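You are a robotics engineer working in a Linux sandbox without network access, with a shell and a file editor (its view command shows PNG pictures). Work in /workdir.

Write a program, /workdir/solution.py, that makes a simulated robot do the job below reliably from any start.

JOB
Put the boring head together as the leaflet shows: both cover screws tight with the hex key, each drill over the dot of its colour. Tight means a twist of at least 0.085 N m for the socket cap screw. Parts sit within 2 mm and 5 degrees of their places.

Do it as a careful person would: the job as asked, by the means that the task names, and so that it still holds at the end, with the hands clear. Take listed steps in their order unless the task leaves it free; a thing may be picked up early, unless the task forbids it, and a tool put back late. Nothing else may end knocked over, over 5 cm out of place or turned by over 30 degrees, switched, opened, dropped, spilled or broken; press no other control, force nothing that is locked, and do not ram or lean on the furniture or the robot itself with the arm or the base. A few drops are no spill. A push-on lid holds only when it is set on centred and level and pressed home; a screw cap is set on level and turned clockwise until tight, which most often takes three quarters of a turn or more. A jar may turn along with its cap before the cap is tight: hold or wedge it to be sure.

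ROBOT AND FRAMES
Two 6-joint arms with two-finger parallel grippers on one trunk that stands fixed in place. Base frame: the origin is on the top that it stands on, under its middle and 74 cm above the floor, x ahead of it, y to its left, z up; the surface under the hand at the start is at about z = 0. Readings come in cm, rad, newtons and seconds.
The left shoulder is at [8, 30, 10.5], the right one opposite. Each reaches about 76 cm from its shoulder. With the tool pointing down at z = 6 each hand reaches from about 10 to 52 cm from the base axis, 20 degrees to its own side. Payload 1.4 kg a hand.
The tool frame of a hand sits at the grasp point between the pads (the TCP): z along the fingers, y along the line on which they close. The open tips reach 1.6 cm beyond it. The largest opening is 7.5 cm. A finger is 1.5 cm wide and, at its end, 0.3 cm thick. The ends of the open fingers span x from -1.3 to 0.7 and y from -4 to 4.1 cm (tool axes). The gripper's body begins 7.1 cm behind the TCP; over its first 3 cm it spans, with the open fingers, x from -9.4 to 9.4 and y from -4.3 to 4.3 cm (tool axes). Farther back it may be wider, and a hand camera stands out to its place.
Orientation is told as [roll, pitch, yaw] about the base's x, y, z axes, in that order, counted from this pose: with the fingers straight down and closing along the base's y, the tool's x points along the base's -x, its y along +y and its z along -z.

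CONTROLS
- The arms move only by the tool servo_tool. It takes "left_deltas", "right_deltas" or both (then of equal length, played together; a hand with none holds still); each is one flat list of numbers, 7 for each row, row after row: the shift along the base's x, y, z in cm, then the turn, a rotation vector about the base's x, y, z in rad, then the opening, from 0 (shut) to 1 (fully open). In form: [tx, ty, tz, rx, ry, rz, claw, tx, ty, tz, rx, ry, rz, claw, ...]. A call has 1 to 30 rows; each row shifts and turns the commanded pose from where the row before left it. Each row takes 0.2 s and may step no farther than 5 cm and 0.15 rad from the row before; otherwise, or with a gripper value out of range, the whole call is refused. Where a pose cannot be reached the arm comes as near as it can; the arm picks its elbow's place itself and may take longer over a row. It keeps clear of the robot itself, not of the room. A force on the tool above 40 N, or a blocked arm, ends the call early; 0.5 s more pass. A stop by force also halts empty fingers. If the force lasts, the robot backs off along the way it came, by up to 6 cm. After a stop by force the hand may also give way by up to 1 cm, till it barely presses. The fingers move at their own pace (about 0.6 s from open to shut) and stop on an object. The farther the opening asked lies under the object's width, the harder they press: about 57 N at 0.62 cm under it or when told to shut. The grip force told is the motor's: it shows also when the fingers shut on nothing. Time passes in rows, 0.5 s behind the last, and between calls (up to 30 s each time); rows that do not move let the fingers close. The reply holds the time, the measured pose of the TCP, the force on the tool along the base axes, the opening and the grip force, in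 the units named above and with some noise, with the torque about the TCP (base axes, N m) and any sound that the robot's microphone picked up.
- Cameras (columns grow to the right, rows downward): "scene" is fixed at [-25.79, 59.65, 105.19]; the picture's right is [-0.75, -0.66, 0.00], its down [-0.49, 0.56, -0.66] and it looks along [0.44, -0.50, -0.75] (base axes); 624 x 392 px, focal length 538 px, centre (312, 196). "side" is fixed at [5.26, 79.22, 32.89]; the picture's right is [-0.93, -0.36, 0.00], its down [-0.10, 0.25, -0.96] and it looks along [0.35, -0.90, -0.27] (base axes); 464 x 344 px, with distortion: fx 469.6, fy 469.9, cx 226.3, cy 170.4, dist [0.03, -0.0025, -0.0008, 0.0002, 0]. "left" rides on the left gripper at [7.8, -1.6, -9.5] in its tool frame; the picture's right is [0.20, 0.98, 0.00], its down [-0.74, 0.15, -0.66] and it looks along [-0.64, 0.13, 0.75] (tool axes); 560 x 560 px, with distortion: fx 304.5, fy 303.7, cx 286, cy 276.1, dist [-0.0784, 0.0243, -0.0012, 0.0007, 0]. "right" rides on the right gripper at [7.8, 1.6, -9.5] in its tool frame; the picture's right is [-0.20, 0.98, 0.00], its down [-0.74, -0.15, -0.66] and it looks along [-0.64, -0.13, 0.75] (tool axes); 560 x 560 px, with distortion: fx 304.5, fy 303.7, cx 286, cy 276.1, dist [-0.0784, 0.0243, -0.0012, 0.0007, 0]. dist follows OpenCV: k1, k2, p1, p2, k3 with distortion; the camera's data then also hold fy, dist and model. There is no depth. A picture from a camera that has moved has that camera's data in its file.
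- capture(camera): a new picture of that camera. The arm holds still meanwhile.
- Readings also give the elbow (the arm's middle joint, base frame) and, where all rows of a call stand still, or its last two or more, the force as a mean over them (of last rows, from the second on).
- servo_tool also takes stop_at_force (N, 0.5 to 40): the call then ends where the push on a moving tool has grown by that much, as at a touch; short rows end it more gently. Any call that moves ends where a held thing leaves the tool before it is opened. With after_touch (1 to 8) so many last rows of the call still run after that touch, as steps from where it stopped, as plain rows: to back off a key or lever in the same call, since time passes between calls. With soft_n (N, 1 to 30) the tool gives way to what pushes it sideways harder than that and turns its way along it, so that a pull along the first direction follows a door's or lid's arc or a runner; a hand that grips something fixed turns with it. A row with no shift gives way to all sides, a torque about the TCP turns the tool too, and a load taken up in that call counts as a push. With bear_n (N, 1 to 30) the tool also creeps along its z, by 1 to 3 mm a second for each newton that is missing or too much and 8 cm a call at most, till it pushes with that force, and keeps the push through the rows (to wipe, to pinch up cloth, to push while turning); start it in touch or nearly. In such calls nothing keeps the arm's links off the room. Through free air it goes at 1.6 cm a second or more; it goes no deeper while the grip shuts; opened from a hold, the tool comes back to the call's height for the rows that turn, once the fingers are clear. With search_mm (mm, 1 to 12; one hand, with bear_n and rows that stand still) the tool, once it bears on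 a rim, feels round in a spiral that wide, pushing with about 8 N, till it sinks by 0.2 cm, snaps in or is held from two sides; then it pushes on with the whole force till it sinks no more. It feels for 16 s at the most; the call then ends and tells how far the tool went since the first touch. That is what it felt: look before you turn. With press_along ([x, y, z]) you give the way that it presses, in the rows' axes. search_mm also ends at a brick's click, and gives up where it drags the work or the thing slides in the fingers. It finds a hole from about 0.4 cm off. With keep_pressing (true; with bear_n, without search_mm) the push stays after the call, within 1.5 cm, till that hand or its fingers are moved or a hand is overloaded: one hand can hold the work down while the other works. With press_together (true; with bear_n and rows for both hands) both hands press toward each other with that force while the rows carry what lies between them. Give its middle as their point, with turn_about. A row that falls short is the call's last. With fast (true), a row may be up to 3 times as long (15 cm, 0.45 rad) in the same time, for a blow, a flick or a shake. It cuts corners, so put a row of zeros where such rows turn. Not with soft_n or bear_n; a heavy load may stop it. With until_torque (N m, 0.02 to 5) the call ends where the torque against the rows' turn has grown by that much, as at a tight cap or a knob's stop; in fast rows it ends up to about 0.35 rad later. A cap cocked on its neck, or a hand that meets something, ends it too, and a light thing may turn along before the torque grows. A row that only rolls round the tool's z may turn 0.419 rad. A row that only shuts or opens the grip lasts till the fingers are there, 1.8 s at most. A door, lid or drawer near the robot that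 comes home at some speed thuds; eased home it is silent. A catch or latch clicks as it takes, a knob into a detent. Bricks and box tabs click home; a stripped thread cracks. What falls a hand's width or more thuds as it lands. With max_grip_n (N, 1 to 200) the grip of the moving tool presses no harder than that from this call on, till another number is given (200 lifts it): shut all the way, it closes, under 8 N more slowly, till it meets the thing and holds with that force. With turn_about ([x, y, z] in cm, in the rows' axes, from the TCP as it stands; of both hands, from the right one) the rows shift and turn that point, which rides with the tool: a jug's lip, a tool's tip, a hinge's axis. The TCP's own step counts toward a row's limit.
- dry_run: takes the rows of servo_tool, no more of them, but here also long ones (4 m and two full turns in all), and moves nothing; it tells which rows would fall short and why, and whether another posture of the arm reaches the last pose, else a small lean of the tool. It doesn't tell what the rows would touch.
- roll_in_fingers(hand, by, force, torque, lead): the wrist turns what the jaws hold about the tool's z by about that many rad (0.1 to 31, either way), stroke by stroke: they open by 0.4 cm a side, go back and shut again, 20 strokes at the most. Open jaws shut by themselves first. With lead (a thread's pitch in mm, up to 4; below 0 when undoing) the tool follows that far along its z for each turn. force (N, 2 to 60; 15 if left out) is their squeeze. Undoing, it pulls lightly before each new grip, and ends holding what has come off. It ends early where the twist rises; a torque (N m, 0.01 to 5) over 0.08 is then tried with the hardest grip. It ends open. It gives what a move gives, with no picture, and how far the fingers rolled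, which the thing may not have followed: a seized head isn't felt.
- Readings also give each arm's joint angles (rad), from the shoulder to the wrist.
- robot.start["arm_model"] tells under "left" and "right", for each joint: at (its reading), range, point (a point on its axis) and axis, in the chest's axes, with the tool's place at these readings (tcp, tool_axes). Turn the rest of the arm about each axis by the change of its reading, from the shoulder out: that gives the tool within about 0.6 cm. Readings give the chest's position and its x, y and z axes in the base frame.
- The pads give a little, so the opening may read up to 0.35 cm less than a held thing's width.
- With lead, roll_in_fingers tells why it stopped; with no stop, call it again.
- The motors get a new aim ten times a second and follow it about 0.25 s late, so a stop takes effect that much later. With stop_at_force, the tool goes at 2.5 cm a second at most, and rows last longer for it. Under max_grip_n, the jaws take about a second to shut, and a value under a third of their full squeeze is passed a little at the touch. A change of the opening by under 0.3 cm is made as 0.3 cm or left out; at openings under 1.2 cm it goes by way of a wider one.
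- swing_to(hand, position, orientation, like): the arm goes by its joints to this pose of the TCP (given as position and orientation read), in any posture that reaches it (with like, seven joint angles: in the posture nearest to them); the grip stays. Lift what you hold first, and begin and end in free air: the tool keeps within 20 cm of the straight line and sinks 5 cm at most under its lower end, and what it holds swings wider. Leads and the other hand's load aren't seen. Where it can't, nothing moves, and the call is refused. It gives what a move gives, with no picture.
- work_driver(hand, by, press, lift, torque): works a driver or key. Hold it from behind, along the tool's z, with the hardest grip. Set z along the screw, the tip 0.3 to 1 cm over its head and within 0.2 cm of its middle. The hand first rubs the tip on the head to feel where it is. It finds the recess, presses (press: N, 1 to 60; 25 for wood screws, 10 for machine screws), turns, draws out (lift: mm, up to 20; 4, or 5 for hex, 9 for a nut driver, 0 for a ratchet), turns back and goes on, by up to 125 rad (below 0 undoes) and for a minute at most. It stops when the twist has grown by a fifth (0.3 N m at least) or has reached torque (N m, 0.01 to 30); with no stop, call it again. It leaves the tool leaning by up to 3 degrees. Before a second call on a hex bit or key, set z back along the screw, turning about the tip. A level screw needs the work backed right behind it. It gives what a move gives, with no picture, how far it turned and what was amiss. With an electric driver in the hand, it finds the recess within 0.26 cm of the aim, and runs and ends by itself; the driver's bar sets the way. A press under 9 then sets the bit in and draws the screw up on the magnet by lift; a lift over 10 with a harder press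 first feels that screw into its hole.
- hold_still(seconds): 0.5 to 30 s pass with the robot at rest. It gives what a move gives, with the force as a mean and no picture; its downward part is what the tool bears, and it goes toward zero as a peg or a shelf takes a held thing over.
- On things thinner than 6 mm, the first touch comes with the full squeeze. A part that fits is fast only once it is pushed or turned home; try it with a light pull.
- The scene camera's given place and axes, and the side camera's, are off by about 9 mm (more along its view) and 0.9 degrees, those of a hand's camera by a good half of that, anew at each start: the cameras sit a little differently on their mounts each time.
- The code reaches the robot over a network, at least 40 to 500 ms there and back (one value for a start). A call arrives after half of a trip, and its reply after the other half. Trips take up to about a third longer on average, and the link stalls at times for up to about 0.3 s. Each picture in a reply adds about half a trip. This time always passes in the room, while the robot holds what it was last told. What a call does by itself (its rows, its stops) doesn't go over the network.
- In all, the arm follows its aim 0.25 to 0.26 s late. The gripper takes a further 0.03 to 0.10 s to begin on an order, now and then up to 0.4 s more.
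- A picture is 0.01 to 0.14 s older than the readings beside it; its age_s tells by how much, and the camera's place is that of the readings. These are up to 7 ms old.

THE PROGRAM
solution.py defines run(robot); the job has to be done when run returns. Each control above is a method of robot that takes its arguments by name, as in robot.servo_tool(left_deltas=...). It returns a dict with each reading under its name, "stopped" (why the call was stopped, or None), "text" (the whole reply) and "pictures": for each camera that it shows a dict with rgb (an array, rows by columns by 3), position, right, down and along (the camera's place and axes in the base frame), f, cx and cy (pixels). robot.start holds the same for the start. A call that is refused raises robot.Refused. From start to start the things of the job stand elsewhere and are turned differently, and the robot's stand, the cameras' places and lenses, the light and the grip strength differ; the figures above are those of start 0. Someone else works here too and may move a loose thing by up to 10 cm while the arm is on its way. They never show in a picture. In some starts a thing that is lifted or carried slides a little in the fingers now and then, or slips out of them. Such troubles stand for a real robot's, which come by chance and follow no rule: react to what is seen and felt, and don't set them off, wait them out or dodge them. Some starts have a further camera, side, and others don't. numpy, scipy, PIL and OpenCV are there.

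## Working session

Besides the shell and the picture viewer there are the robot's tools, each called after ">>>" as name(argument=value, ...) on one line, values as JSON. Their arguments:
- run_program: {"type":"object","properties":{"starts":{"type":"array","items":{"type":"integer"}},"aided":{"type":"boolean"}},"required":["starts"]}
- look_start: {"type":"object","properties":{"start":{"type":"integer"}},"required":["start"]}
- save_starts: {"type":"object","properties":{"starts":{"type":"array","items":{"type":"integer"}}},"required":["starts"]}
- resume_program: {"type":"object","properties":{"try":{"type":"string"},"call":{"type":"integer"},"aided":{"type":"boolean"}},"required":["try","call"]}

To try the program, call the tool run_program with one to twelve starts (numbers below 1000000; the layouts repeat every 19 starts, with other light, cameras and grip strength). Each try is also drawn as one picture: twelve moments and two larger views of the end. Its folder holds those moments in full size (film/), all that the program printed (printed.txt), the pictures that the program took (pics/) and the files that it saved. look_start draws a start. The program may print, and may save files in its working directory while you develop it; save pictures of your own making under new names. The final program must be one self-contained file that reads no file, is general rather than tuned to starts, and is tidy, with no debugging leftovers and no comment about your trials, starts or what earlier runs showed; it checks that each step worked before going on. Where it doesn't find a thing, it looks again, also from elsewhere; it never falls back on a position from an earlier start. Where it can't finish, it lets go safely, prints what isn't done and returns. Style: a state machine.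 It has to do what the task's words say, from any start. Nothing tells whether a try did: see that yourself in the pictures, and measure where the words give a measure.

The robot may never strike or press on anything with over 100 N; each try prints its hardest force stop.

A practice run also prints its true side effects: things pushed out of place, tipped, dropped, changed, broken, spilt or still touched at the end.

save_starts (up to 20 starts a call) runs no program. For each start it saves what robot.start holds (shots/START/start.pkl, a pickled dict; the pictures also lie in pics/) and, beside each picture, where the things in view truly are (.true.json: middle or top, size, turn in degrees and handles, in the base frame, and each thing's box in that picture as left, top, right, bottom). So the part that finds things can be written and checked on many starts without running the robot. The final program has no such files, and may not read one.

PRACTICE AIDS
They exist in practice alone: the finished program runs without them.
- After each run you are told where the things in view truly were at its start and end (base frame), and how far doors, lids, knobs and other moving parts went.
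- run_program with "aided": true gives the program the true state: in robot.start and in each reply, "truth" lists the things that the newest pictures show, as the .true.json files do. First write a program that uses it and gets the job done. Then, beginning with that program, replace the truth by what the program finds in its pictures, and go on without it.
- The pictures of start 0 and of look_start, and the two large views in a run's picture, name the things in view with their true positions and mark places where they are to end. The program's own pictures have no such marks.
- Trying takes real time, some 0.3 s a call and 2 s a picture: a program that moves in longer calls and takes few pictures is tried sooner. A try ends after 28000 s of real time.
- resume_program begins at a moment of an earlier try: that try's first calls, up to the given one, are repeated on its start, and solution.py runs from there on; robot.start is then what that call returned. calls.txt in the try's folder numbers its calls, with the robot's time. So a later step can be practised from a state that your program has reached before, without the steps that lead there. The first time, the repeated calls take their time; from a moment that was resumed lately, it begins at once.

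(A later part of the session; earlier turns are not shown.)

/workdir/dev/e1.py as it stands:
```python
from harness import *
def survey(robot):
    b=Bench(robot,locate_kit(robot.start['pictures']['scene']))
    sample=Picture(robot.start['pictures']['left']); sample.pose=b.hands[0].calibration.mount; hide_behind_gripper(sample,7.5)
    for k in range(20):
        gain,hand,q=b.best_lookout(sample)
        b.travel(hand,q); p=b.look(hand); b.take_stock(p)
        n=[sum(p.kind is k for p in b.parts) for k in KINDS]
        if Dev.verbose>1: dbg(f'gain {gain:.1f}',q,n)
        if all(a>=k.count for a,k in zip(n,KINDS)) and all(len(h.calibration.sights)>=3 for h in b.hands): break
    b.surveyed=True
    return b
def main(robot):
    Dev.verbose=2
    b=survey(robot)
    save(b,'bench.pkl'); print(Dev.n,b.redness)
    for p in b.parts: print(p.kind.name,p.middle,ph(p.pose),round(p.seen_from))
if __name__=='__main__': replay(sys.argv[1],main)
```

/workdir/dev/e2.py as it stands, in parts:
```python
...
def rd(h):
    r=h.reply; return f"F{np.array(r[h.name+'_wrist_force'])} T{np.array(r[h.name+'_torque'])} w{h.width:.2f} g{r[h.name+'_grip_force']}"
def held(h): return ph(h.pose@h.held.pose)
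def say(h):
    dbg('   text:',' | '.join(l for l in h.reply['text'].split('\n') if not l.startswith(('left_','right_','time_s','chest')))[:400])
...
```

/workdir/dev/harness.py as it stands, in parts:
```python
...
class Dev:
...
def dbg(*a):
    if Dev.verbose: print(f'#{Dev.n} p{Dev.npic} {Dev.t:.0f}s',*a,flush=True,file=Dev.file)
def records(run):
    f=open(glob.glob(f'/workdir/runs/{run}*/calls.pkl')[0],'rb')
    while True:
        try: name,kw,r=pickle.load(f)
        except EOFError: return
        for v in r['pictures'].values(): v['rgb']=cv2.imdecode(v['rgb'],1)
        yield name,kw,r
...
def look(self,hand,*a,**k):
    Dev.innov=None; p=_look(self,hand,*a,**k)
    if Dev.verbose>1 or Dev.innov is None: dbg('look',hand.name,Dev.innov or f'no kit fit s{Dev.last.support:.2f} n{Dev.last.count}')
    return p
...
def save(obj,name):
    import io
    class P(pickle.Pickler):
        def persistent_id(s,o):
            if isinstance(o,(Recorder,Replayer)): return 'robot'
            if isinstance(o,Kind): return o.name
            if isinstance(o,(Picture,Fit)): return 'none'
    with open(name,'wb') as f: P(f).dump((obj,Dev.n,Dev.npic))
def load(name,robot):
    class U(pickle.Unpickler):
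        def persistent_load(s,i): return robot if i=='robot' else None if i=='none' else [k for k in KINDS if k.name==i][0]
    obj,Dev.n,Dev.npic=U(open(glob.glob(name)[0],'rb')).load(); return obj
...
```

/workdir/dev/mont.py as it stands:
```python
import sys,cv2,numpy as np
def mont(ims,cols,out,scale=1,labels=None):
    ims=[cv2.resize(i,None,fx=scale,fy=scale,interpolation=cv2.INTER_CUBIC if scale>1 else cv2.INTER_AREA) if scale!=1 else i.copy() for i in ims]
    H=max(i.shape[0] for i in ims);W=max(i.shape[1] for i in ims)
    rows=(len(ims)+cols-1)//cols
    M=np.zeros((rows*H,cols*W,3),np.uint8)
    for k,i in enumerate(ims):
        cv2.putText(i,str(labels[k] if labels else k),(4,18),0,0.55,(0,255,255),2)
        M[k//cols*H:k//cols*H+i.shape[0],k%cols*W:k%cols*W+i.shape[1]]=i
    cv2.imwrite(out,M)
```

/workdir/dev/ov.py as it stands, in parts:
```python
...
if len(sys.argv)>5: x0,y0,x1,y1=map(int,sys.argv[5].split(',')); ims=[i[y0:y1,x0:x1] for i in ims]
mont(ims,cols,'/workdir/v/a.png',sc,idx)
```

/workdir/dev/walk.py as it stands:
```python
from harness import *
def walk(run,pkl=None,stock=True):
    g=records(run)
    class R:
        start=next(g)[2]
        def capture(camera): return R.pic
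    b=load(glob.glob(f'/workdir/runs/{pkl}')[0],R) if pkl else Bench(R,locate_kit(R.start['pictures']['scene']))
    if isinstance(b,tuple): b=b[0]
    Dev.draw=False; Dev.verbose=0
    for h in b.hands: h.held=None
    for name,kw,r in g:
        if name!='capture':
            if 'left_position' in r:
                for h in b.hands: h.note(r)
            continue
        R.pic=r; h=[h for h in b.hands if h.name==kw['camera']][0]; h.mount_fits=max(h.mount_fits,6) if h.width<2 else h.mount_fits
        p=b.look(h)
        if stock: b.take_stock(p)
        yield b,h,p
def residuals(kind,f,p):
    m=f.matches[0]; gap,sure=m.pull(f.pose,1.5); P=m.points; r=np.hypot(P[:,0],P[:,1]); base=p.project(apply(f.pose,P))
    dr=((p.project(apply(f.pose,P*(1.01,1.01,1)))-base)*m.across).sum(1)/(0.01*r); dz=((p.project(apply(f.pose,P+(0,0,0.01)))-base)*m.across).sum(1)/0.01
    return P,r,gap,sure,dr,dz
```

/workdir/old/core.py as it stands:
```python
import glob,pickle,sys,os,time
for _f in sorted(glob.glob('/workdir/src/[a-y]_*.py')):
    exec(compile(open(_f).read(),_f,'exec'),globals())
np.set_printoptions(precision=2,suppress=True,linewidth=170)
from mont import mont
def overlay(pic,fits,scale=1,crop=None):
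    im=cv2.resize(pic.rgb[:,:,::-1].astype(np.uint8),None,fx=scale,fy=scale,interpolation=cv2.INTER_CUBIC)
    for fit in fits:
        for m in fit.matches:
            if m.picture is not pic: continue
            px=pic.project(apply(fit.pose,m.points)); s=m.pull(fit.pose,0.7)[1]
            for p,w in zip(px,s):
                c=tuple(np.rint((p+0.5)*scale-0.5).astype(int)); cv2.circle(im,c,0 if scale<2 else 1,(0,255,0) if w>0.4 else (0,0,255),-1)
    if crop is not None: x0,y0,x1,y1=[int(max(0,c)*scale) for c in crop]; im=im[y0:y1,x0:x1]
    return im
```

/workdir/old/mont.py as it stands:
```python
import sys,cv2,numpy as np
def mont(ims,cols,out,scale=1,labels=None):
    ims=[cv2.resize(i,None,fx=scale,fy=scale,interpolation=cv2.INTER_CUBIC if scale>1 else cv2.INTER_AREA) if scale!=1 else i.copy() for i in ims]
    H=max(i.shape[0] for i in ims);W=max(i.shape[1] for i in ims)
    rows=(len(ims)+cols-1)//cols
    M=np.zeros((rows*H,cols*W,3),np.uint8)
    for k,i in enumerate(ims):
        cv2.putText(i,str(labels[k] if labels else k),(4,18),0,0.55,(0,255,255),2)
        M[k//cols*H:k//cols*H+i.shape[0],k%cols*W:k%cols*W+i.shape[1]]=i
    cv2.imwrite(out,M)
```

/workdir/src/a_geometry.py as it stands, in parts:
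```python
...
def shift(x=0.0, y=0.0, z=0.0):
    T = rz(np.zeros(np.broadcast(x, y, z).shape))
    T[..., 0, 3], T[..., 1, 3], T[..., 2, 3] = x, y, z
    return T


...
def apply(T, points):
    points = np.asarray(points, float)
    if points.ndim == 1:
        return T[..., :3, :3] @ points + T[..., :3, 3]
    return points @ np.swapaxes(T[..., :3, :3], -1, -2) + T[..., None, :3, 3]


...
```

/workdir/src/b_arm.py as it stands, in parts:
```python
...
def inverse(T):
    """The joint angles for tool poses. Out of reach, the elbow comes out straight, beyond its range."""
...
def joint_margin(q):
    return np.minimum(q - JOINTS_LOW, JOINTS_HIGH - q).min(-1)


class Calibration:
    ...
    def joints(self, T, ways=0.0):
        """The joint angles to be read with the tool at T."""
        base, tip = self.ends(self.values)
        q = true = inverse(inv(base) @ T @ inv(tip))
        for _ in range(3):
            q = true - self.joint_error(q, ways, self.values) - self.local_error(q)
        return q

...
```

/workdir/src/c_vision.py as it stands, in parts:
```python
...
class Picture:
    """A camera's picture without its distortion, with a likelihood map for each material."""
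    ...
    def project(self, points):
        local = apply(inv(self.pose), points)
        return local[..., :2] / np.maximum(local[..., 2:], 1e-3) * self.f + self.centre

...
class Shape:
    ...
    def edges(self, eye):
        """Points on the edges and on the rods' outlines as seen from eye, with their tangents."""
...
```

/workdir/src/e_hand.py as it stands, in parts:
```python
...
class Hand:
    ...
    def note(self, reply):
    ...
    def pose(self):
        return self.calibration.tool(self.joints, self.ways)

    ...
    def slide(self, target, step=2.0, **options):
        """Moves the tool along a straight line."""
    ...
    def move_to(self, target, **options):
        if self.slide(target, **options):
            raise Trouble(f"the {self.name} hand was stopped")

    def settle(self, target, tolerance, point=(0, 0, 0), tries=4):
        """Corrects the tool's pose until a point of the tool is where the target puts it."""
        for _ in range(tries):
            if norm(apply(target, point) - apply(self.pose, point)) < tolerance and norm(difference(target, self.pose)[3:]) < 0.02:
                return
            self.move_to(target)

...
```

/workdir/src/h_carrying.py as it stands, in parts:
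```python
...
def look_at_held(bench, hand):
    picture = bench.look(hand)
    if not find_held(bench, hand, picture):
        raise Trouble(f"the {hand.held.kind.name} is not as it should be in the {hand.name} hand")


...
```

>>> resume_program(try="024_start3", call=430)

```text
start 3: the program ran to its end; ended at 657 s after 28 calls; force stops 0; side effects: head key is still touched; picture: runs/025_start3/film.png
truly, at the start (base frame, cm): geared spindle middle [40.6, 22.2, 3.5], turned -77.0 degrees; red dowel drill middle [34.5, -18.0, 4.1], turned -90.0 degrees; geared spindle middle [44.8, 36.0, 3.5], turned -28.0 degrees; black dowel drill middle [34.5, -22.4, 4.1], turned -90.0 degrees; geared spindle middle [39.9, 29.7, 3.5], turned -78.0 degrees; red dowel drill middle [29.5, -26.8, 4.1], turned -90.0 degrees; geared spindle middle [21.6, 14.2, 3.5], turned 78.0 degrees; black dowel drill middle [29.5, -18.0, 4.1], turned -90.0 degrees; geared spindle middle [18.2, 21.3, 3.5], turned 65.0 degrees; red dowel drill middle [34.5, -26.8, 4.1], turned -90.0 degrees; geared spindle middle [16.6, 32.3, 3.5], turned 171.0 degrees; black dowel drill middle [29.5, -22.4, 4.1], turned -90.0 degrees; gear cover plate middle [43.3, 5.0, 2.2], turned -89.0 degrees; brass index pin middle [17.6, 13.8, 3.4], turned 12.0 degrees; socket cap screw middle [18.6, 1.0, 1.3], turned -141.0 degrees; socket cap screw middle [19.7, 3.8, 1.3], turned 54.0 degrees
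truly, at the end (base frame, cm): geared spindle middle [32.5, 0.2, 4.7], turned -134.0 degrees; red dowel drill middle [34.5, -18.0, 4.1], turned -90.0 degrees; geared spindle middle [32.5, 13.0, 4.7], turned -107.0 degrees; black dowel drill middle [34.5, -22.4, 4.1], turned -90.0 degrees; geared spindle middle [32.5, 6.6, 4.7], turned -156.0 degrees; red dowel drill middle [29.5, -26.8, 4.1], turned -90.0 degrees; geared spindle middle [32.5, -3.0, 4.7], turned 52.0 degrees; black dowel drill middle [29.5, -18.0, 4.1], turned -90.0 degrees; geared spindle middle [32.5, 3.4, 4.7], turned -8.0 degrees; red dowel drill middle [34.5, -26.8, 4.1], turned -90.0 degrees; geared spindle middle [32.5, 9.8, 4.7], turned -150.0 degrees; black dowel drill middle [29.5, -22.4, 4.1], turned -90.0 degrees; gear cover plate middle [32.5, 5.0, 4.5], turned -90.0 degrees; brass index pin middle [17.6, 13.8, 3.4], turned 12.0 degrees; socket cap screw middle [32.5, -6.2, 4.5], turned 38.0 degrees; socket cap screw middle [32.5, 16.2, 5.0], turned -178.0 degrees
real 72s cpu 1s calls 458 pics 101
```

```bash
cd /workdir && cat runs/025_start3/log.txt | cut -c1-300
```

```text
#431 p100 635s   touch [  0.   -11.2    4.41] [-0.55 -12.26 4.56] t0.2 h33 F[1.9 2.8 9.2] T[-0.09  0.26  0.01] w1.49 g50.9
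#432 p100 636s a -2.51 is -2.180 [-0.39 -12.20 4.61] t0.2 h178 F[-2.6 -2.9  0.6] T[-0.04  0.11  0.05] w1.49 g50.9
#433 p100 637s a -2.58 is -2.248 [-0.37 -12.20 4.59] t0.6 h133 F[-2.8 -3.2  2.4] T[0.02 0.06 0.07] w1.49 g50.7
#434 p100 638s a -2.65 is -2.320 [-0.34 -12.20 4.61] t0.5 h152 F[-1.5 -2.   2.2] T[-0.03  0.11  0.06] w1.49 g51.2
#435 p100 638s a -2.72 is -2.389 [-0.30 -12.17 4.57] t0.5 h167 F[-3.5 -4.1  0.9] T[0.   0.04 0.03] w1.49 g51.3
#436 p100 639s a -2.79 is -2.457 [-0.30 -12.19 4.55] t0.6 h155 F[-3.4 -3.9  4.3] T[0.01 0.1  0.08] w1.49 g50.5
#437 p100 640s a -2.86 is -2.528 [-0.26 -12.22 4.57] t0.7 h152 F[-3.  -6.   0.9] T[0.04 0.06 0.08] w1.49 g51.2
#438 p100 641s a -2.93 is -2.600 [-0.23 -12.27 4.57] t0.6 h141 F[-2.  -3.3  0.7] T[0.03 0.03 0.03] w1.49 g51.4
#439 p100 642s a -3.00 is -2.667 [-0.25 -12.25 4.58] t0.7 h126 F[-1.7 -1.2  2.2] T[-0.02  0.07  0.05] w1.49 g50.9
#440 p100 643s a -3.07 is -2.737 [-0.34 -12.18 4.58] t0.7 h140 F[-3.4 -5.2  1. ] T[0.05 0.03 0.07] w1.49 g50.9
#441 p100 644s a -3.14 is -2.807 [-0.31 -12.22 4.55] t0.7 h124 F[-4.2 -5.   0.1] T[-0.02 -0.07  0.05] w1.49 g51.0
#442 p100 644s a -3.21 is -2.880 [-0.34 -12.25 4.59] t0.6 h135 F[-4.2 -4.5  1.3] T[0.   0.04 0.08] w1.49 g51.1
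#443 p100 645s a -3.28 is -2.949 [-0.36 -12.26 4.59] t0.6 h108 F[-4.5 -4.1 -0.2] T[ 0.01 -0.02  0.07] w1.49 g50.7
#444 p100 646s a -3.35 is -3.015 [-0.36 -12.26 4.59] t0.8 h140 F[-0.6  0.5  3.2] T[-0.07  0.05  0.08] w1.49 g51.1
#445 p100 647s a -3.42 is -3.090 [-0.37 -12.27 4.58] t0.8 h108 F[-3.8 -3.3  0.4] T[ 0.01 -0.03  0.03] w1.49 g50.7
#446 p100 648s a -3.49 is 3.128 [-0.37 -12.28 4.55] t0.8 h135 F[-1.8  0.   4.2] T[0.01 0.1  0.08] w1.49 g51.6
#447 p100 649s a -3.56 is 3.053 [-0.38 -12.25 4.56] t0.7 h129 F[-3.2 -3.5  0.4] T[-0.06  0.03  0.05] w1.49 g51.0
#448 p100 650s a -3.63 is 2.981 [-0.43 -12.19 4.58] t0.8 h117 F[0.3 0.6 5. ] T[-0.03  0.08  0.08] w1.49 g51.0
#449 p100 650s a -3.70 is 2.913 [-0.45 -12.18 4.58] t0.8 h108 F[-3.9 -5.4  0.2] T[0.07 0.05 0.05] w1.49 g51.4
#450 p100 651s a -3.77 is 2.850 [-0.42 -12.24 4.58] t0.7 h114 F[-4.5 -3.4  0.6] T[-0.03 -0.03  0.04] w1.49 g50.5
#451 p100 652s a -3.84 is 2.776 [-0.42 -12.22 4.58] t0.6 h93 F[-5.1 -4.1  0.4] T[-0.03 -0.04  0.08] w1.49 g50.7
#452 p100 653s a -3.91 is 2.704 [-0.47 -12.23 4.57] t0.8 h99 F[-5.5 -5.3 -0.8] T[-0.04 -0.05  0.07] w1.49 g50.3
#453 p100 654s a -3.98 is 2.636 [-0.48 -12.22 4.58] t0.6 h106 F[-4.9 -4.9 -1.6] T[-0.02 -0.05  0.06] w1.49 g50.5
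#454 p100 654s a -4.05 is 2.564 [-0.49 -12.21 4.58] t0.5 h116 F[-3.6 -3.   1.2] T[-0.03 -0.04  0.06] w1.49 g51.1
#455 p100 655s a -4.12 is 2.499 [-0.53 -12.16 4.58] t0.7 h90 F[-3.5 -3.6  0.8] T[0.01 0.   0.06] w1.49 g51.0
#456 p100 656s a -4.19 is 2.426 [-0.52 -12.19 4.60] t0.6 h90 F[0.1 0.2 4.2] T[-0.03  0.01  0.08] w1.49 g51.0
#457 p100 657s a -4.26 is 2.357 [-0.54 -12.14 4.61] t0.5 h85 F[-4.8 -3.9 -1.1] T[-0.07 -0.03  0.06] w1.49 g51.2
#457 p100 657s    text: right joints allow a turn about the tool's z of: [2.269, -1.92]
```

```bash
cd /workdir && cat >> dev/harness.py <<'E'
def resume(name,robot):
    b=load('/workdir/runs/'+name,robot); bench=b[0] if isinstance(b,tuple) else b
    if 'left_position' in robot.start:
        for h in bench.hands:
            old=h.joints; h.note(robot.start)
            if abs(h.joints-old).max()>0.003: h.aim=h.joints
    return b
E
cat > dev/e3.py <<'E'
from e2 import *
def main(robot):
    Dev.verbose=1
    b=resume('024_start3/k430.pkl',robot); h=b.hands[1]
    a=math.atan2(*(h.pose@h.held.pose)[1::-1,0])
    def tool(z,a): return shift(-0.07,-11.18,z)@rz(a)@inv(h.held.pose)
    for k in range(6):
        h.move_to(tool(5.8,a)); look_at_held(b,h); h.settle(tool(5.7,a),0.06,point=h.held.pose[:3,3],tries=3)
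        h.move_to(tool(4.41,a),touching=True,step=0.4)
        if (h.pose@h.held.pose)[2,3]<4.93: break
        h.move_to(tool(5.7,a)); a+=0.25 if h.joints[5]<1.7 else -1
    save(b,f'k{Dev.n}.pkl')
    for k in range(30):
        a-=0.08
        h.slide(tool(4.41,a),touching=True)
        T=h.pose@h.held.pose
        dbg(f'a {a:.2f} is {math.atan2(T[1,0],T[0,0]):.3f}',held(h),rd(h))
        if h.reply['right_torque'][2]>1.2 or h.reply['stopped']: break
    say(h); b.look(h)
E
```

```text
(no output)
```

>>> resume_program(try="024_start3", call=430)

```text
start 3: the program ran to its end; ended at 700 s after 73 calls; force stops 0; side effects: head key is still touched; picture: runs/026_start3/film.png
truly, at the start (base frame, cm): geared spindle middle [40.6, 22.2, 3.5], turned -77.0 degrees; red dowel drill middle [34.5, -18.0, 4.1], turned -90.0 degrees; geared spindle middle [44.8, 36.0, 3.5], turned -28.0 degrees; black dowel drill middle [34.5, -22.4, 4.1], turned -90.0 degrees; geared spindle middle [39.9, 29.7, 3.5], turned -78.0 degrees; red dowel drill middle [29.5, -26.8, 4.1], turned -90.0 degrees; geared spindle middle [21.6, 14.2, 3.5], turned 78.0 degrees; black dowel drill middle [29.5, -18.0, 4.1], turned -90.0 degrees; geared spindle middle [18.2, 21.3, 3.5], turned 65.0 degrees; red dowel drill middle [34.5, -26.8, 4.1], turned -90.0 degrees; geared spindle middle [16.6, 32.3, 3.5], turned 171.0 degrees; black dowel drill middle [29.5, -22.4, 4.1], turned -90.0 degrees; gear cover plate middle [43.3, 5.0, 2.2], turned -89.0 degrees; brass index pin middle [17.6, 13.8, 3.4], turned 12.0 degrees; socket cap screw middle [18.6, 1.0, 1.3], turned -141.0 degrees; socket cap screw middle [19.7, 3.8, 1.3], turned 54.0 degrees
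truly, at the end (base frame, cm): geared spindle middle [32.5, 0.2, 4.7], turned -134.0 degrees; red dowel drill middle [34.5, -18.0, 4.1], turned -90.0 degrees; geared spindle middle [32.5, 13.0, 4.7], turned -107.0 degrees; black dowel drill middle [34.5, -22.4, 4.1], turned -90.0 degrees; geared spindle middle [32.5, 6.6, 4.7], turned -156.0 degrees; red dowel drill middle [29.5, -26.8, 4.1], turned -90.0 degrees; geared spindle middle [32.5, -3.0, 4.7], turned 52.0 degrees; black dowel drill middle [29.5, -18.0, 4.1], turned -90.0 degrees; geared spindle middle [32.5, 3.4, 4.7], turned -8.0 degrees; red dowel drill middle [34.5, -26.8, 4.1], turned -90.0 degrees; geared spindle middle [32.5, 9.8, 4.7], turned -150.0 degrees; black dowel drill middle [29.5, -22.4, 4.1], turned -90.0 degrees; gear cover plate middle [32.5, 5.0, 4.5], turned -90.0 degrees; brass index pin middle [17.6, 13.8, 3.4], turned 12.0 degrees; socket cap screw middle [32.5, -6.2, 4.5], turned 38.0 degrees; socket cap screw middle [32.6, 16.2, 5.0], turned -178.0 degrees
real 174s cpu 2s calls 503 pics 107
```

```bash
cd /workdir && cat runs/026_start3/log.txt | cut -c1-300
```

```text
#432 p101 634s held True firm s0.65 n46 e0.7 slid s0.68 [-0.02  0.01  0.03] [0.7 1.4 0.1] [-0.01  0.   -0.  ] [-0.2 -0.1  0. ] [-0.07 -11.15 5.78] t0.4 h-138
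#436 p101 639s   touch [ -0.07 -11.18   4.41] [0.07 -11.21 5.00] t0.9 h-169 F[-1.8 -0.1 15.9] T[-0.18  0.36  0.  ] w1.49 g51.3
#439 p102 642s held True firm s0.66 n49 e0.7 slid s0.64 [ 0.01 -0.    0.04] [ 0.6  0.1 -0.1] [-0.  0.  0.] [ 0.1 -0.1  0.3] [-0.07 -10.91 5.87] t0.4 h-96
#443 p102 646s   touch [ -0.07 -11.18   4.41] [-0.11 -11.32 5.08] t0.3 h-175 F[-1.6  1.4 14.6] T[0.01 0.24 0.  ] w1.49 g50.5
#446 p103 648s held True firm s0.54 n49 e1.0 slid s0.54 [ 0.   -0.01  0.1 ] [ 1.   0.6 -0.2] [ 0.01 -0.    0.  ] [0.3 0.3 0.1] [0.01 -11.49 5.72] t0.6 h109
#450 p103 653s   touch [ -0.07 -11.18   4.41] [-0.01 -11.29 5.04] t0.9 h-151 F[-0.1  1.9 14.4] T[-0.03  0.31 -0.06] w1.49 g51.3
#453 p104 655s held True firm s0.60 n46 e0.9 slid s0.60 [0.01 0.01 0.03] [1.4 1.  0. ] [-0.01 -0.01 -0.01] [ 0.   0.3 -0.1] [-0.10 -11.02 5.76] t0.0 h66
#457 p104 659s   touch [ -0.07 -11.18   4.41] [-0.06 -11.12 4.96] t0.5 h-147 F[ 0.   1.9 13.9] T[-0.07  0.3   0.  ] w1.49 g50.7
#460 p105 662s held True firm s0.57 n45 e1.2 slid s0.62 [-0.02  0.04  0.03] [ 1.6  1.1 -0.1] [ 0.01 -0.    0.01] [ 0.1 -0.4 -0.1] [-0.18 -11.20 5.73] t0.4 h-17
#464 p105 666s   touch [ -0.07 -11.18   4.41] [-0.19 -11.33 5.06] t0.4 h-135 F[-1.7  1.9 17.2] T[-0.05  0.41 -0.04] w1.49 g50.7
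#467 p106 669s held True firm s0.62 n45 e0.9 slid s0.65 [-0.01 -0.02  0.14] [ 2.7 -0.4  0.2] [-0.    0.01 -0.01] [-0.4 -0.1 -0.1] [-0.02 -11.03 5.86] t0.3 h-82
#471 p106 674s   touch [ -0.07 -11.18   4.41] [-0.16 -11.32 5.07] t0.2 h175 F[ 1.7  4.1 17.2] T[0.07 0.23 0.  ] w1.49 g50.9
#473 p106 676s a -2.97 is -2.984 [0.04 -11.41 5.05] t0.5 h164 F[-3.5 -1.8 13. ] T[ 0.07  0.2  -0.1 ] w1.49 g50.9
#474 p106 676s a -3.05 is -3.039 [0.06 -11.40 5.12] t0.8 h165 F[-4.5 -2.5 10. ] T[0.   0.09 0.09] w1.49 g51.0
#475 p106 677s a -3.13 is -3.119 [0.08 -11.41 5.12] t0.9 h155 F[-4.2 -2.5 10.9] T[0.04 0.15 0.1 ] w1.49 g50.9
#476 p106 678s a -3.21 is 3.088 [0.04 -11.44 5.08] t0.9 h153 F[-4.3 -1.8 12. ] T[0.05 0.04 0.11] w1.49 g50.8
#477 p106 679s a -3.29 is 3.002 [0.06 -11.47 5.08] t0.9 h146 F[-3.  -2.8 11.5] T[0.05 0.12 0.09] w1.49 g51.1
#478 p106 680s a -3.37 is 2.924 [0.09 -11.51 5.08] t0.9 h141 F[-3.1 -2.7 13. ] T[0.1  0.05 0.1 ] w1.49 g51.3
#479 p106 681s a -3.45 is 2.847 [0.08 -11.55 5.07] t0.8 h141 F[-4.  -2.4 12.6] T[0.09 0.08 0.09] w1.49 g51.3
#480 p106 682s a -3.53 is 2.765 [0.05 -11.55 5.08] t0.8 h125 F[-2.2 -2.2 11.8] T[0.04 0.09 0.06] w1.49 g50.9
#481 p106 682s a -3.61 is 2.688 [0.04 -11.58 5.08] t0.7 h127 F[-0.7 -0.3 14. ] T[0.   0.02 0.09] w1.49 g51.1
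#482 p106 683s a -3.69 is 2.610 [0.05 -11.59 5.06] t0.7 h136 F[-0.6 -0.1 14. ] T[-0.04  0.01  0.05] w1.49 g50.4
#483 p106 684s a -3.77 is 2.526 [0.04 -11.62 5.06] t0.7 h139 F[-3.2 -1.9 12.5] T[-0.05  0.03  0.05] w1.49 g51.1
#484 p106 685s a -3.85 is 2.449 [0.00 -11.65 5.06] t0.6 h130 F[-3.  -2.1 12.6] T[ 0.04 -0.03  0.07] w1.49 g50.6
#485 p106 686s a -3.93 is 2.369 [0.01 -11.65 5.07] t0.7 h133 F[-0.4 -0.6 14.1] T[ 0.01 -0.06  0.06] w1.49 g50.4
#486 p106 686s a -4.01 is 2.280 [-0.11 -11.68 4.68] t1.1 h93 F[ 0.7 -0.5  1.3] T[-0.11  0.06  0.03] w1.49 g51.0
#487 p106 687s a -4.09 is 2.203 [-0.12 -11.71 4.62] t1.0 h90 F[ 0.2 -1.3  4.1] T[-0.05 -0.05  0.07] w1.49 g51.1
#488 p106 688s a -4.17 is 2.126 [-0.17 -11.70 4.62] t1.0 h86 F[-0.8 -1.6  3.1] T[-0.04 -0.09  0.07] w1.49 g50.9
#489 p106 689s a -4.25 is 2.045 [-0.15 -11.72 4.62] t1.1 h87 F[2.6 2.  5.4] T[-0.04 -0.04  0.04] w1.49 g50.4
#490 p106 690s a -4.33 is 1.968 [-0.17 -11.74 4.62] t1.2 h84 F[3.4 3.9 7. ] T[-0.14 -0.05  0.08] w1.49 g50.7
#491 p106 691s a -4.41 is 1.884 [-0.21 -11.75 4.58] t1.1 h75 F[4.5 4.3 6.5] T[-0.09  0.01  0.09] w1.49 g51.3
#492 p106 692s a -4.49 is 1.804 [-0.25 -11.75 4.58] t1.1 h71 F[-2.1 -1.2  0.5] T[-0.03  0.    0.1 ] w1.49 g51.1
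#493 p106 692s a -4.57 is 1.724 [-0.22 -11.76 4.61] t1.1 h66 F[2.1 2.7 4.7] T[-0.02  0.01  0.09] w1.49 g51.3
#494 p106 693s a -4.65 is 1.642 [-0.27 -11.71 4.61] t1.2 h68 F[4.6 3.4 6.3] T[-0.1  -0.01  0.09] w1.49 g50.9
#495 p106 694s a -4.73 is 1.561 [-0.27 -11.73 4.62] t1.0 h68 F[5.9 4.6 6.5] T[-0.11  0.01  0.08] w1.49 g51.5
#496 p106 695s a -4.81 is 1.485 [-0.32 -11.69 4.59] t0.9 h68 F[4.5 4.1 6.9] T[-0.12 -0.09  0.07] w1.49 g50.7
#497 p106 696s a -4.89 is 1.404 [-0.35 -11.69 4.61] t1.0 h62 F[4.3 3.9 6. ] T[-0.13 -0.01  0.1 ] w1.49 g51.4
#498 p106 697s a -4.97 is 1.321 [-0.36 -11.70 4.61] t1.1 h47 F[2.8 2.7 5.2] T[-0.1  -0.08  0.08] w1.49 g51.1
#499 p106 698s a -5.05 is 1.242 [-0.39 -11.65 4.59] t1.2 h44 F[3.3 2.8 5.2] T[-0.09 -0.04  0.07] w1.49 g51.2
#500 p106 698s a -5.13 is 1.164 [-0.40 -11.65 4.59] t1.2 h42 F[4.4 3.  6.1] T[-0.14 -0.01  0.03] w1.49 g50.7
#501 p106 699s a -5.21 is 1.084 [-0.49 -11.58 4.61] t1.1 h34 F[4.  2.9 5.3] T[-0.1  -0.04  0.07] w1.49 g51.3
#502 p106 700s a -5.29 is 1.004 [-0.49 -11.59 4.61] t1.0 h38 F[5.3 3.  7.3] T[-0.14  0.04  0.09] w1.49 g51.0
#502 p106 700s    text: right joints allow a turn about the tool's z of: [0.873, -3.316]
```

```bash
cd /workdir/dev; cat > t3.py <<'E'
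from walk import *
b=load('/workdir/runs/024_start3/k430.pkl',None); h=b.hands[1]; hold=h.held.pose; mount=h.calibration.mount
ims=[]
for run,ks in (('026',(0,1,2,3)),('024',(1,5,7,13))):
    pics=[r['pictures']['right'] for n,k,r in records(run) if n=='capture']
    for k in ks:
        p=Picture(pics[k]); p.pose=mount
        x0,y0=282,200; s=10
        im=cv2.resize((255*(p.rgb[y0:y0+45,x0:x0+45,::-1]/255)**0.65).astype('uint8'),None,fx=s,fy=s,interpolation=cv2.INTER_CUBIC)
        pts,_=KEY.shape.edges(apply(inv(hold),p.eye))
        for q in p.project(apply(hold,pts)): cv2.circle(im,tuple(np.rint((q-(x0,y0)+0.5)*s).astype(int)),1,(0,0,255),-1)
        ims.append(im)
mont(ims,4,'/workdir/v/a.png',1,list(range(8))); print(hold)
E
python t3.py
```

```text
[[-0.02  1.    0.   -0.66]
 [ 1.    0.02 -0.01  0.01]
 [-0.01  0.   -1.    7.69]
 [ 0.    0.    0.    1.  ]]
```

View /workdir/v/a.png

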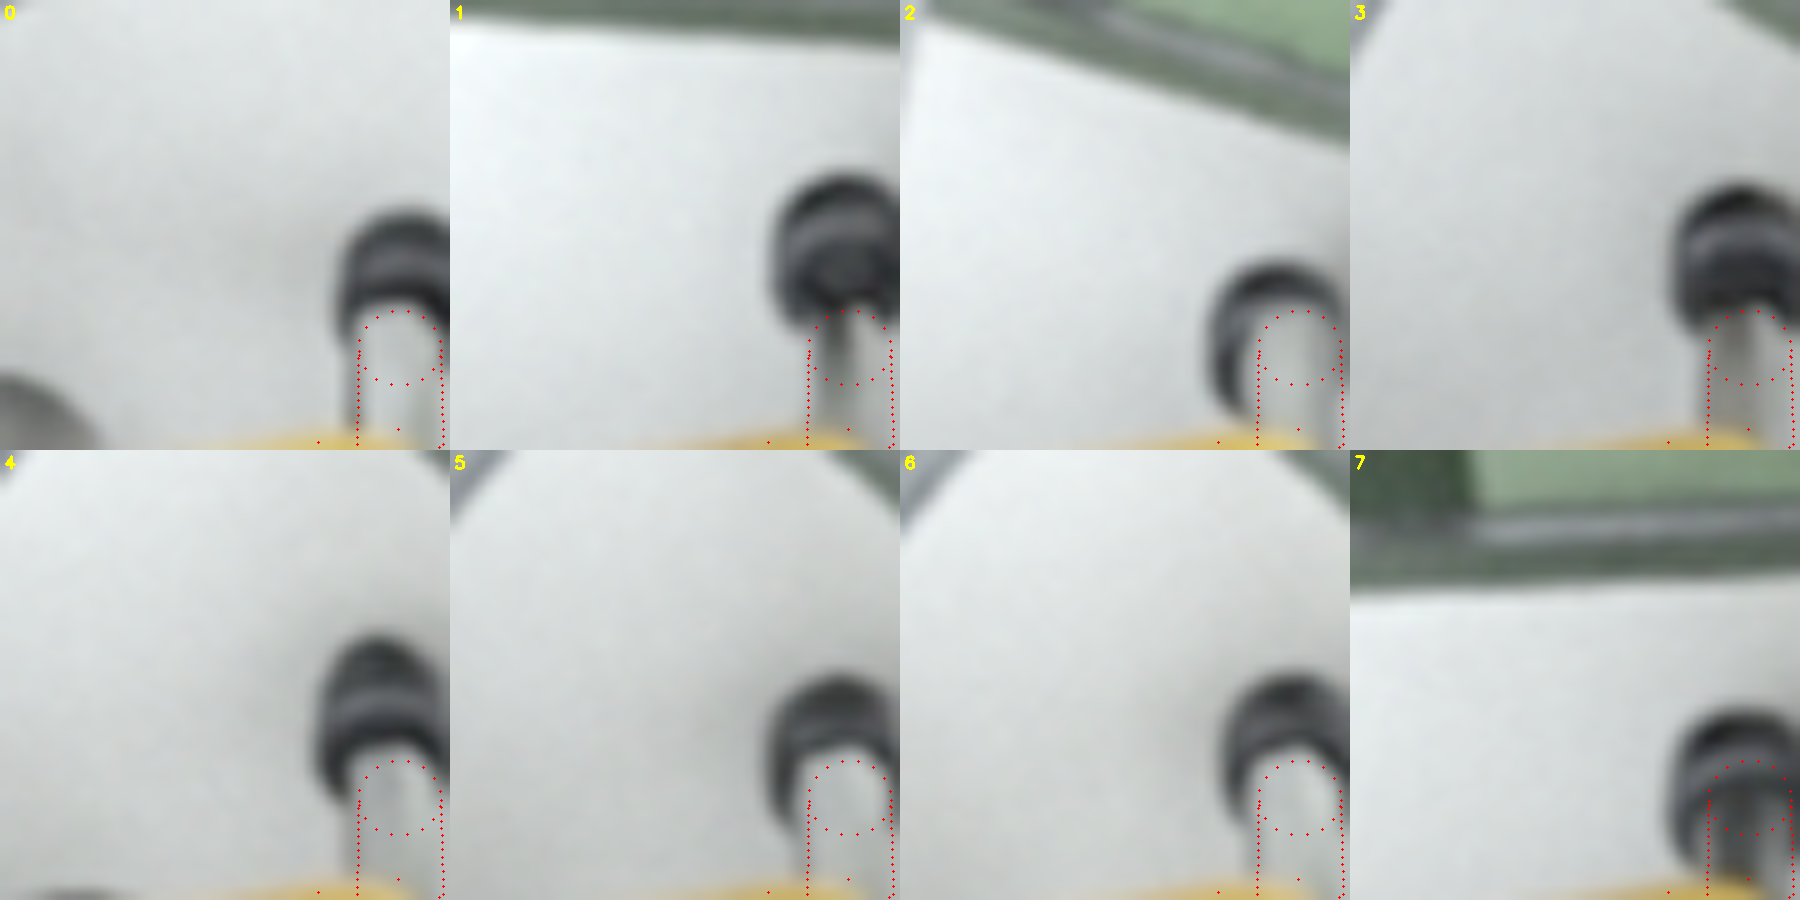

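```bash
cd /workdir/dev; cat > t4.py <<'E'
from core import *
def hold(hx,hz):
    lean=math.atan2(hx+4.4,hz+16.62); return shift(hx,0,hz)@DOWN@ry(lean)@KEY.grips, lean
for hx,hz in ((-1.5,-1.0),(-1.0,-1.2),(-0.5,-1.5)):
  H,lean=hold(hx,hz); print(hx,hz,math.degrees(lean),H[0][:3,3],H[0][:3,2])
  for org in [(32.5,-10),(32.5,-5),(32.5,5),(32.5,10),(37.5,-10),(37.5,-5),(37.5,0),(37.5,5),(37.5,10)]:
    s=f'{org}'
    for y,hand in ((-11.2,'right'),(11.2,'left')):
        a=np.radians(np.arange(0,360,5)); out=[]
        q=np.array([inverse(inv(SHOULDERS[hand])@shift(org[0],org[1]+y,z)@rz(a)@inv(H[0])) for z in (5.0,6.6)])
        m=joint_margin(q).min(0)
        for n in (37,25,13): out.append(max(np.roll(m,-k)[:n].min() for k in range(72)))
        s+=f' {hand[0]} {np.array(out)}'
    for hand,at,z,yaws in (('right',KEY_BLOCK,(1.1,4.9),[0,math.pi]),('right',SCREW_BLOCK[0],(0.9,4.6),np.arange(0,6.3,.3)),('left',SCREW_BLOCK[0],(0.9,4.6),np.arange(0,6.3,.3))):
        q=np.array([inverse(inv(SHOULDERS[hand])@shift(org[0]+at[0],org[1]+at[1],zz)@rz(np.array(yaws))@inv(H[0])) for zz in z])
        m=joint_margin(q).min(0); s+=f' | {m if len(m)==2 else (m.max().round(2),(m>0.07).sum())}'.replace('np.float64','').replace('np.int64','')
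    print(s)
E
python t4.py
```

```text
-1.5 -1.0 10.517745018703678 [-0.    0.    7.06] [-0.18  0.   -0.98]
(32.5, -10) r [0.15 0.25 0.32] l [0.03 0.14 0.22] | [0.18 0.1 ] | ((0.42), (13)) | ((0.27), (10))
(32.5, -5) r [0.14 0.24 0.32] l [0.1  0.2  0.28] | [0.16 0.14] | ((0.42), (14)) | ((0.36), (14))
(32.5, 5) r [0.1  0.2  0.28] l [0.14 0.24 0.32] | [0.09 0.18] | ((0.33), (11)) | ((0.43), (13))
(32.5, 10) r [0.03 0.14 0.22] l [0.15 0.25 0.32] | [0.04 0.18] | ((0.21), (7)) | ((0.42), (13))
(37.5, -10) r [0.13 0.23 0.31] l [-0.08  0.04  0.13] | [ 0.06 -0.02] | ((0.42), (13)) | ((0.2), (7))
(37.5, -5) r [0.11 0.22 0.29] l [0.02 0.13 0.22] | [0.05 0.02] | ((0.41), (13)) | ((0.32), (11))
(37.5, 0) r [0.08 0.19 0.27] l [0.08 0.19 0.27] | [0.02 0.05] | ((0.36), (14)) | ((0.38), (13))
(37.5, 5) r [0.02 0.13 0.22] l [0.11 0.22 0.29] | [-0.03  0.05] | ((0.28), (10)) | ((0.41), (14))
(37.5, 10) r [-0.08  0.04  0.13] l [0.13 0.23 0.31] | [-0.11  0.03] | ((0.12), (4)) | ((0.43), (13))
-1.0 -1.2 12.434351227315835 [0.77 0.   6.81] [-0.22  0.   -0.98]
(32.5, -10) r [0.16 0.27 0.35] l [0.03 0.16 0.26] | [0.19 0.1 ] | ((0.46), (13)) | ((0.31), (10))
(32.5, -5) r [0.15 0.26 0.35] l [0.1  0.22 0.31] | [0.17 0.14] | ((0.46), (14)) | ((0.4), (12))
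(32.5, 5) r [0.1  0.22 0.31] l [0.15 0.26 0.35] | [0.09 0.19] | ((0.37), (11)) | ((0.47), (13))
(32.5, 10) r [0.03 0.16 0.26] l [0.16 0.27 0.35] | [0.03 0.2 ] | ((0.26), (8)) | ((0.45), (13))
(37.5, -10) r [0.14 0.25 0.34] l [-0.08  0.07  0.17] | [ 0.07 -0.02] | ((0.46), (13)) | ((0.25), (8))
(37.5, -5) r [0.12 0.24 0.33] l [0.02 0.16 0.25] | [0.05 0.03] | ((0.45), (13)) | ((0.36), (11))
(37.5, 0) r [0.09 0.21 0.3 ] l [0.09 0.21 0.3 ] | [0.02 0.06] | ((0.4), (12)) | ((0.42), (13))
(37.5, 5) r [0.02 0.16 0.25] l [0.12 0.24 0.33] | [-0.04  0.07] | ((0.32), (10)) | ((0.45), (14))
(37.5, 10) r [-0.08  0.07  0.17] l [0.14 0.25 0.34] | [-0.12  0.05] | ((0.17), (5)) | ((0.47), (13))
-0.5 -1.5 14.46341750630233 [1.55 0.   6.44] [-0.25  0.   -0.97]
(32.5, -10) r [0.16 0.29 0.39] l [0.04 0.19 0.3 ] | [0.21 0.1 ] | ((0.51), (13)) | ((0.36), (10))
(32.5, -5) r [0.15 0.29 0.39] l [0.1  0.25 0.36] | [0.18 0.15] | ((0.51), (14)) | ((0.45), (12))
(32.5, 5) r [0.1  0.25 0.36] l [0.15 0.29 0.39] | [0.09 0.21] | ((0.42), (11)) | ((0.51), (13))
(32.5, 10) r [0.04 0.19 0.3 ] l [0.16 0.29 0.39] | [0.02 0.22] | ((0.31), (9)) | ((0.5), (13))
(37.5, -10) r [0.14 0.28 0.38] l [-0.07  0.1   0.22] | [ 0.08 -0.02] | ((0.51), (13)) | ((0.3), (8))
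(37.5, -5) r [0.12 0.26 0.37] l [0.03 0.18 0.3 ] | [0.06 0.03] | ((0.49), (13)) | ((0.41), (11))
(37.5, 0) r [0.09 0.24 0.35] l [0.09 0.24 0.35] | [0.02 0.07] | ((0.45), (12)) | ((0.47), (13))
(37.5, 5) r [0.03 0.18 0.3 ] l [0.12 0.26 0.37] | [-0.04  0.08] | ((0.37), (10)) | ((0.5), (14))
(37.5, 10) r [-0.07  0.1   0.22] l [0.14 0.28 0.38] | [-0.13  0.08] | ((0.23), (7)) | ((0.51), (13))
```

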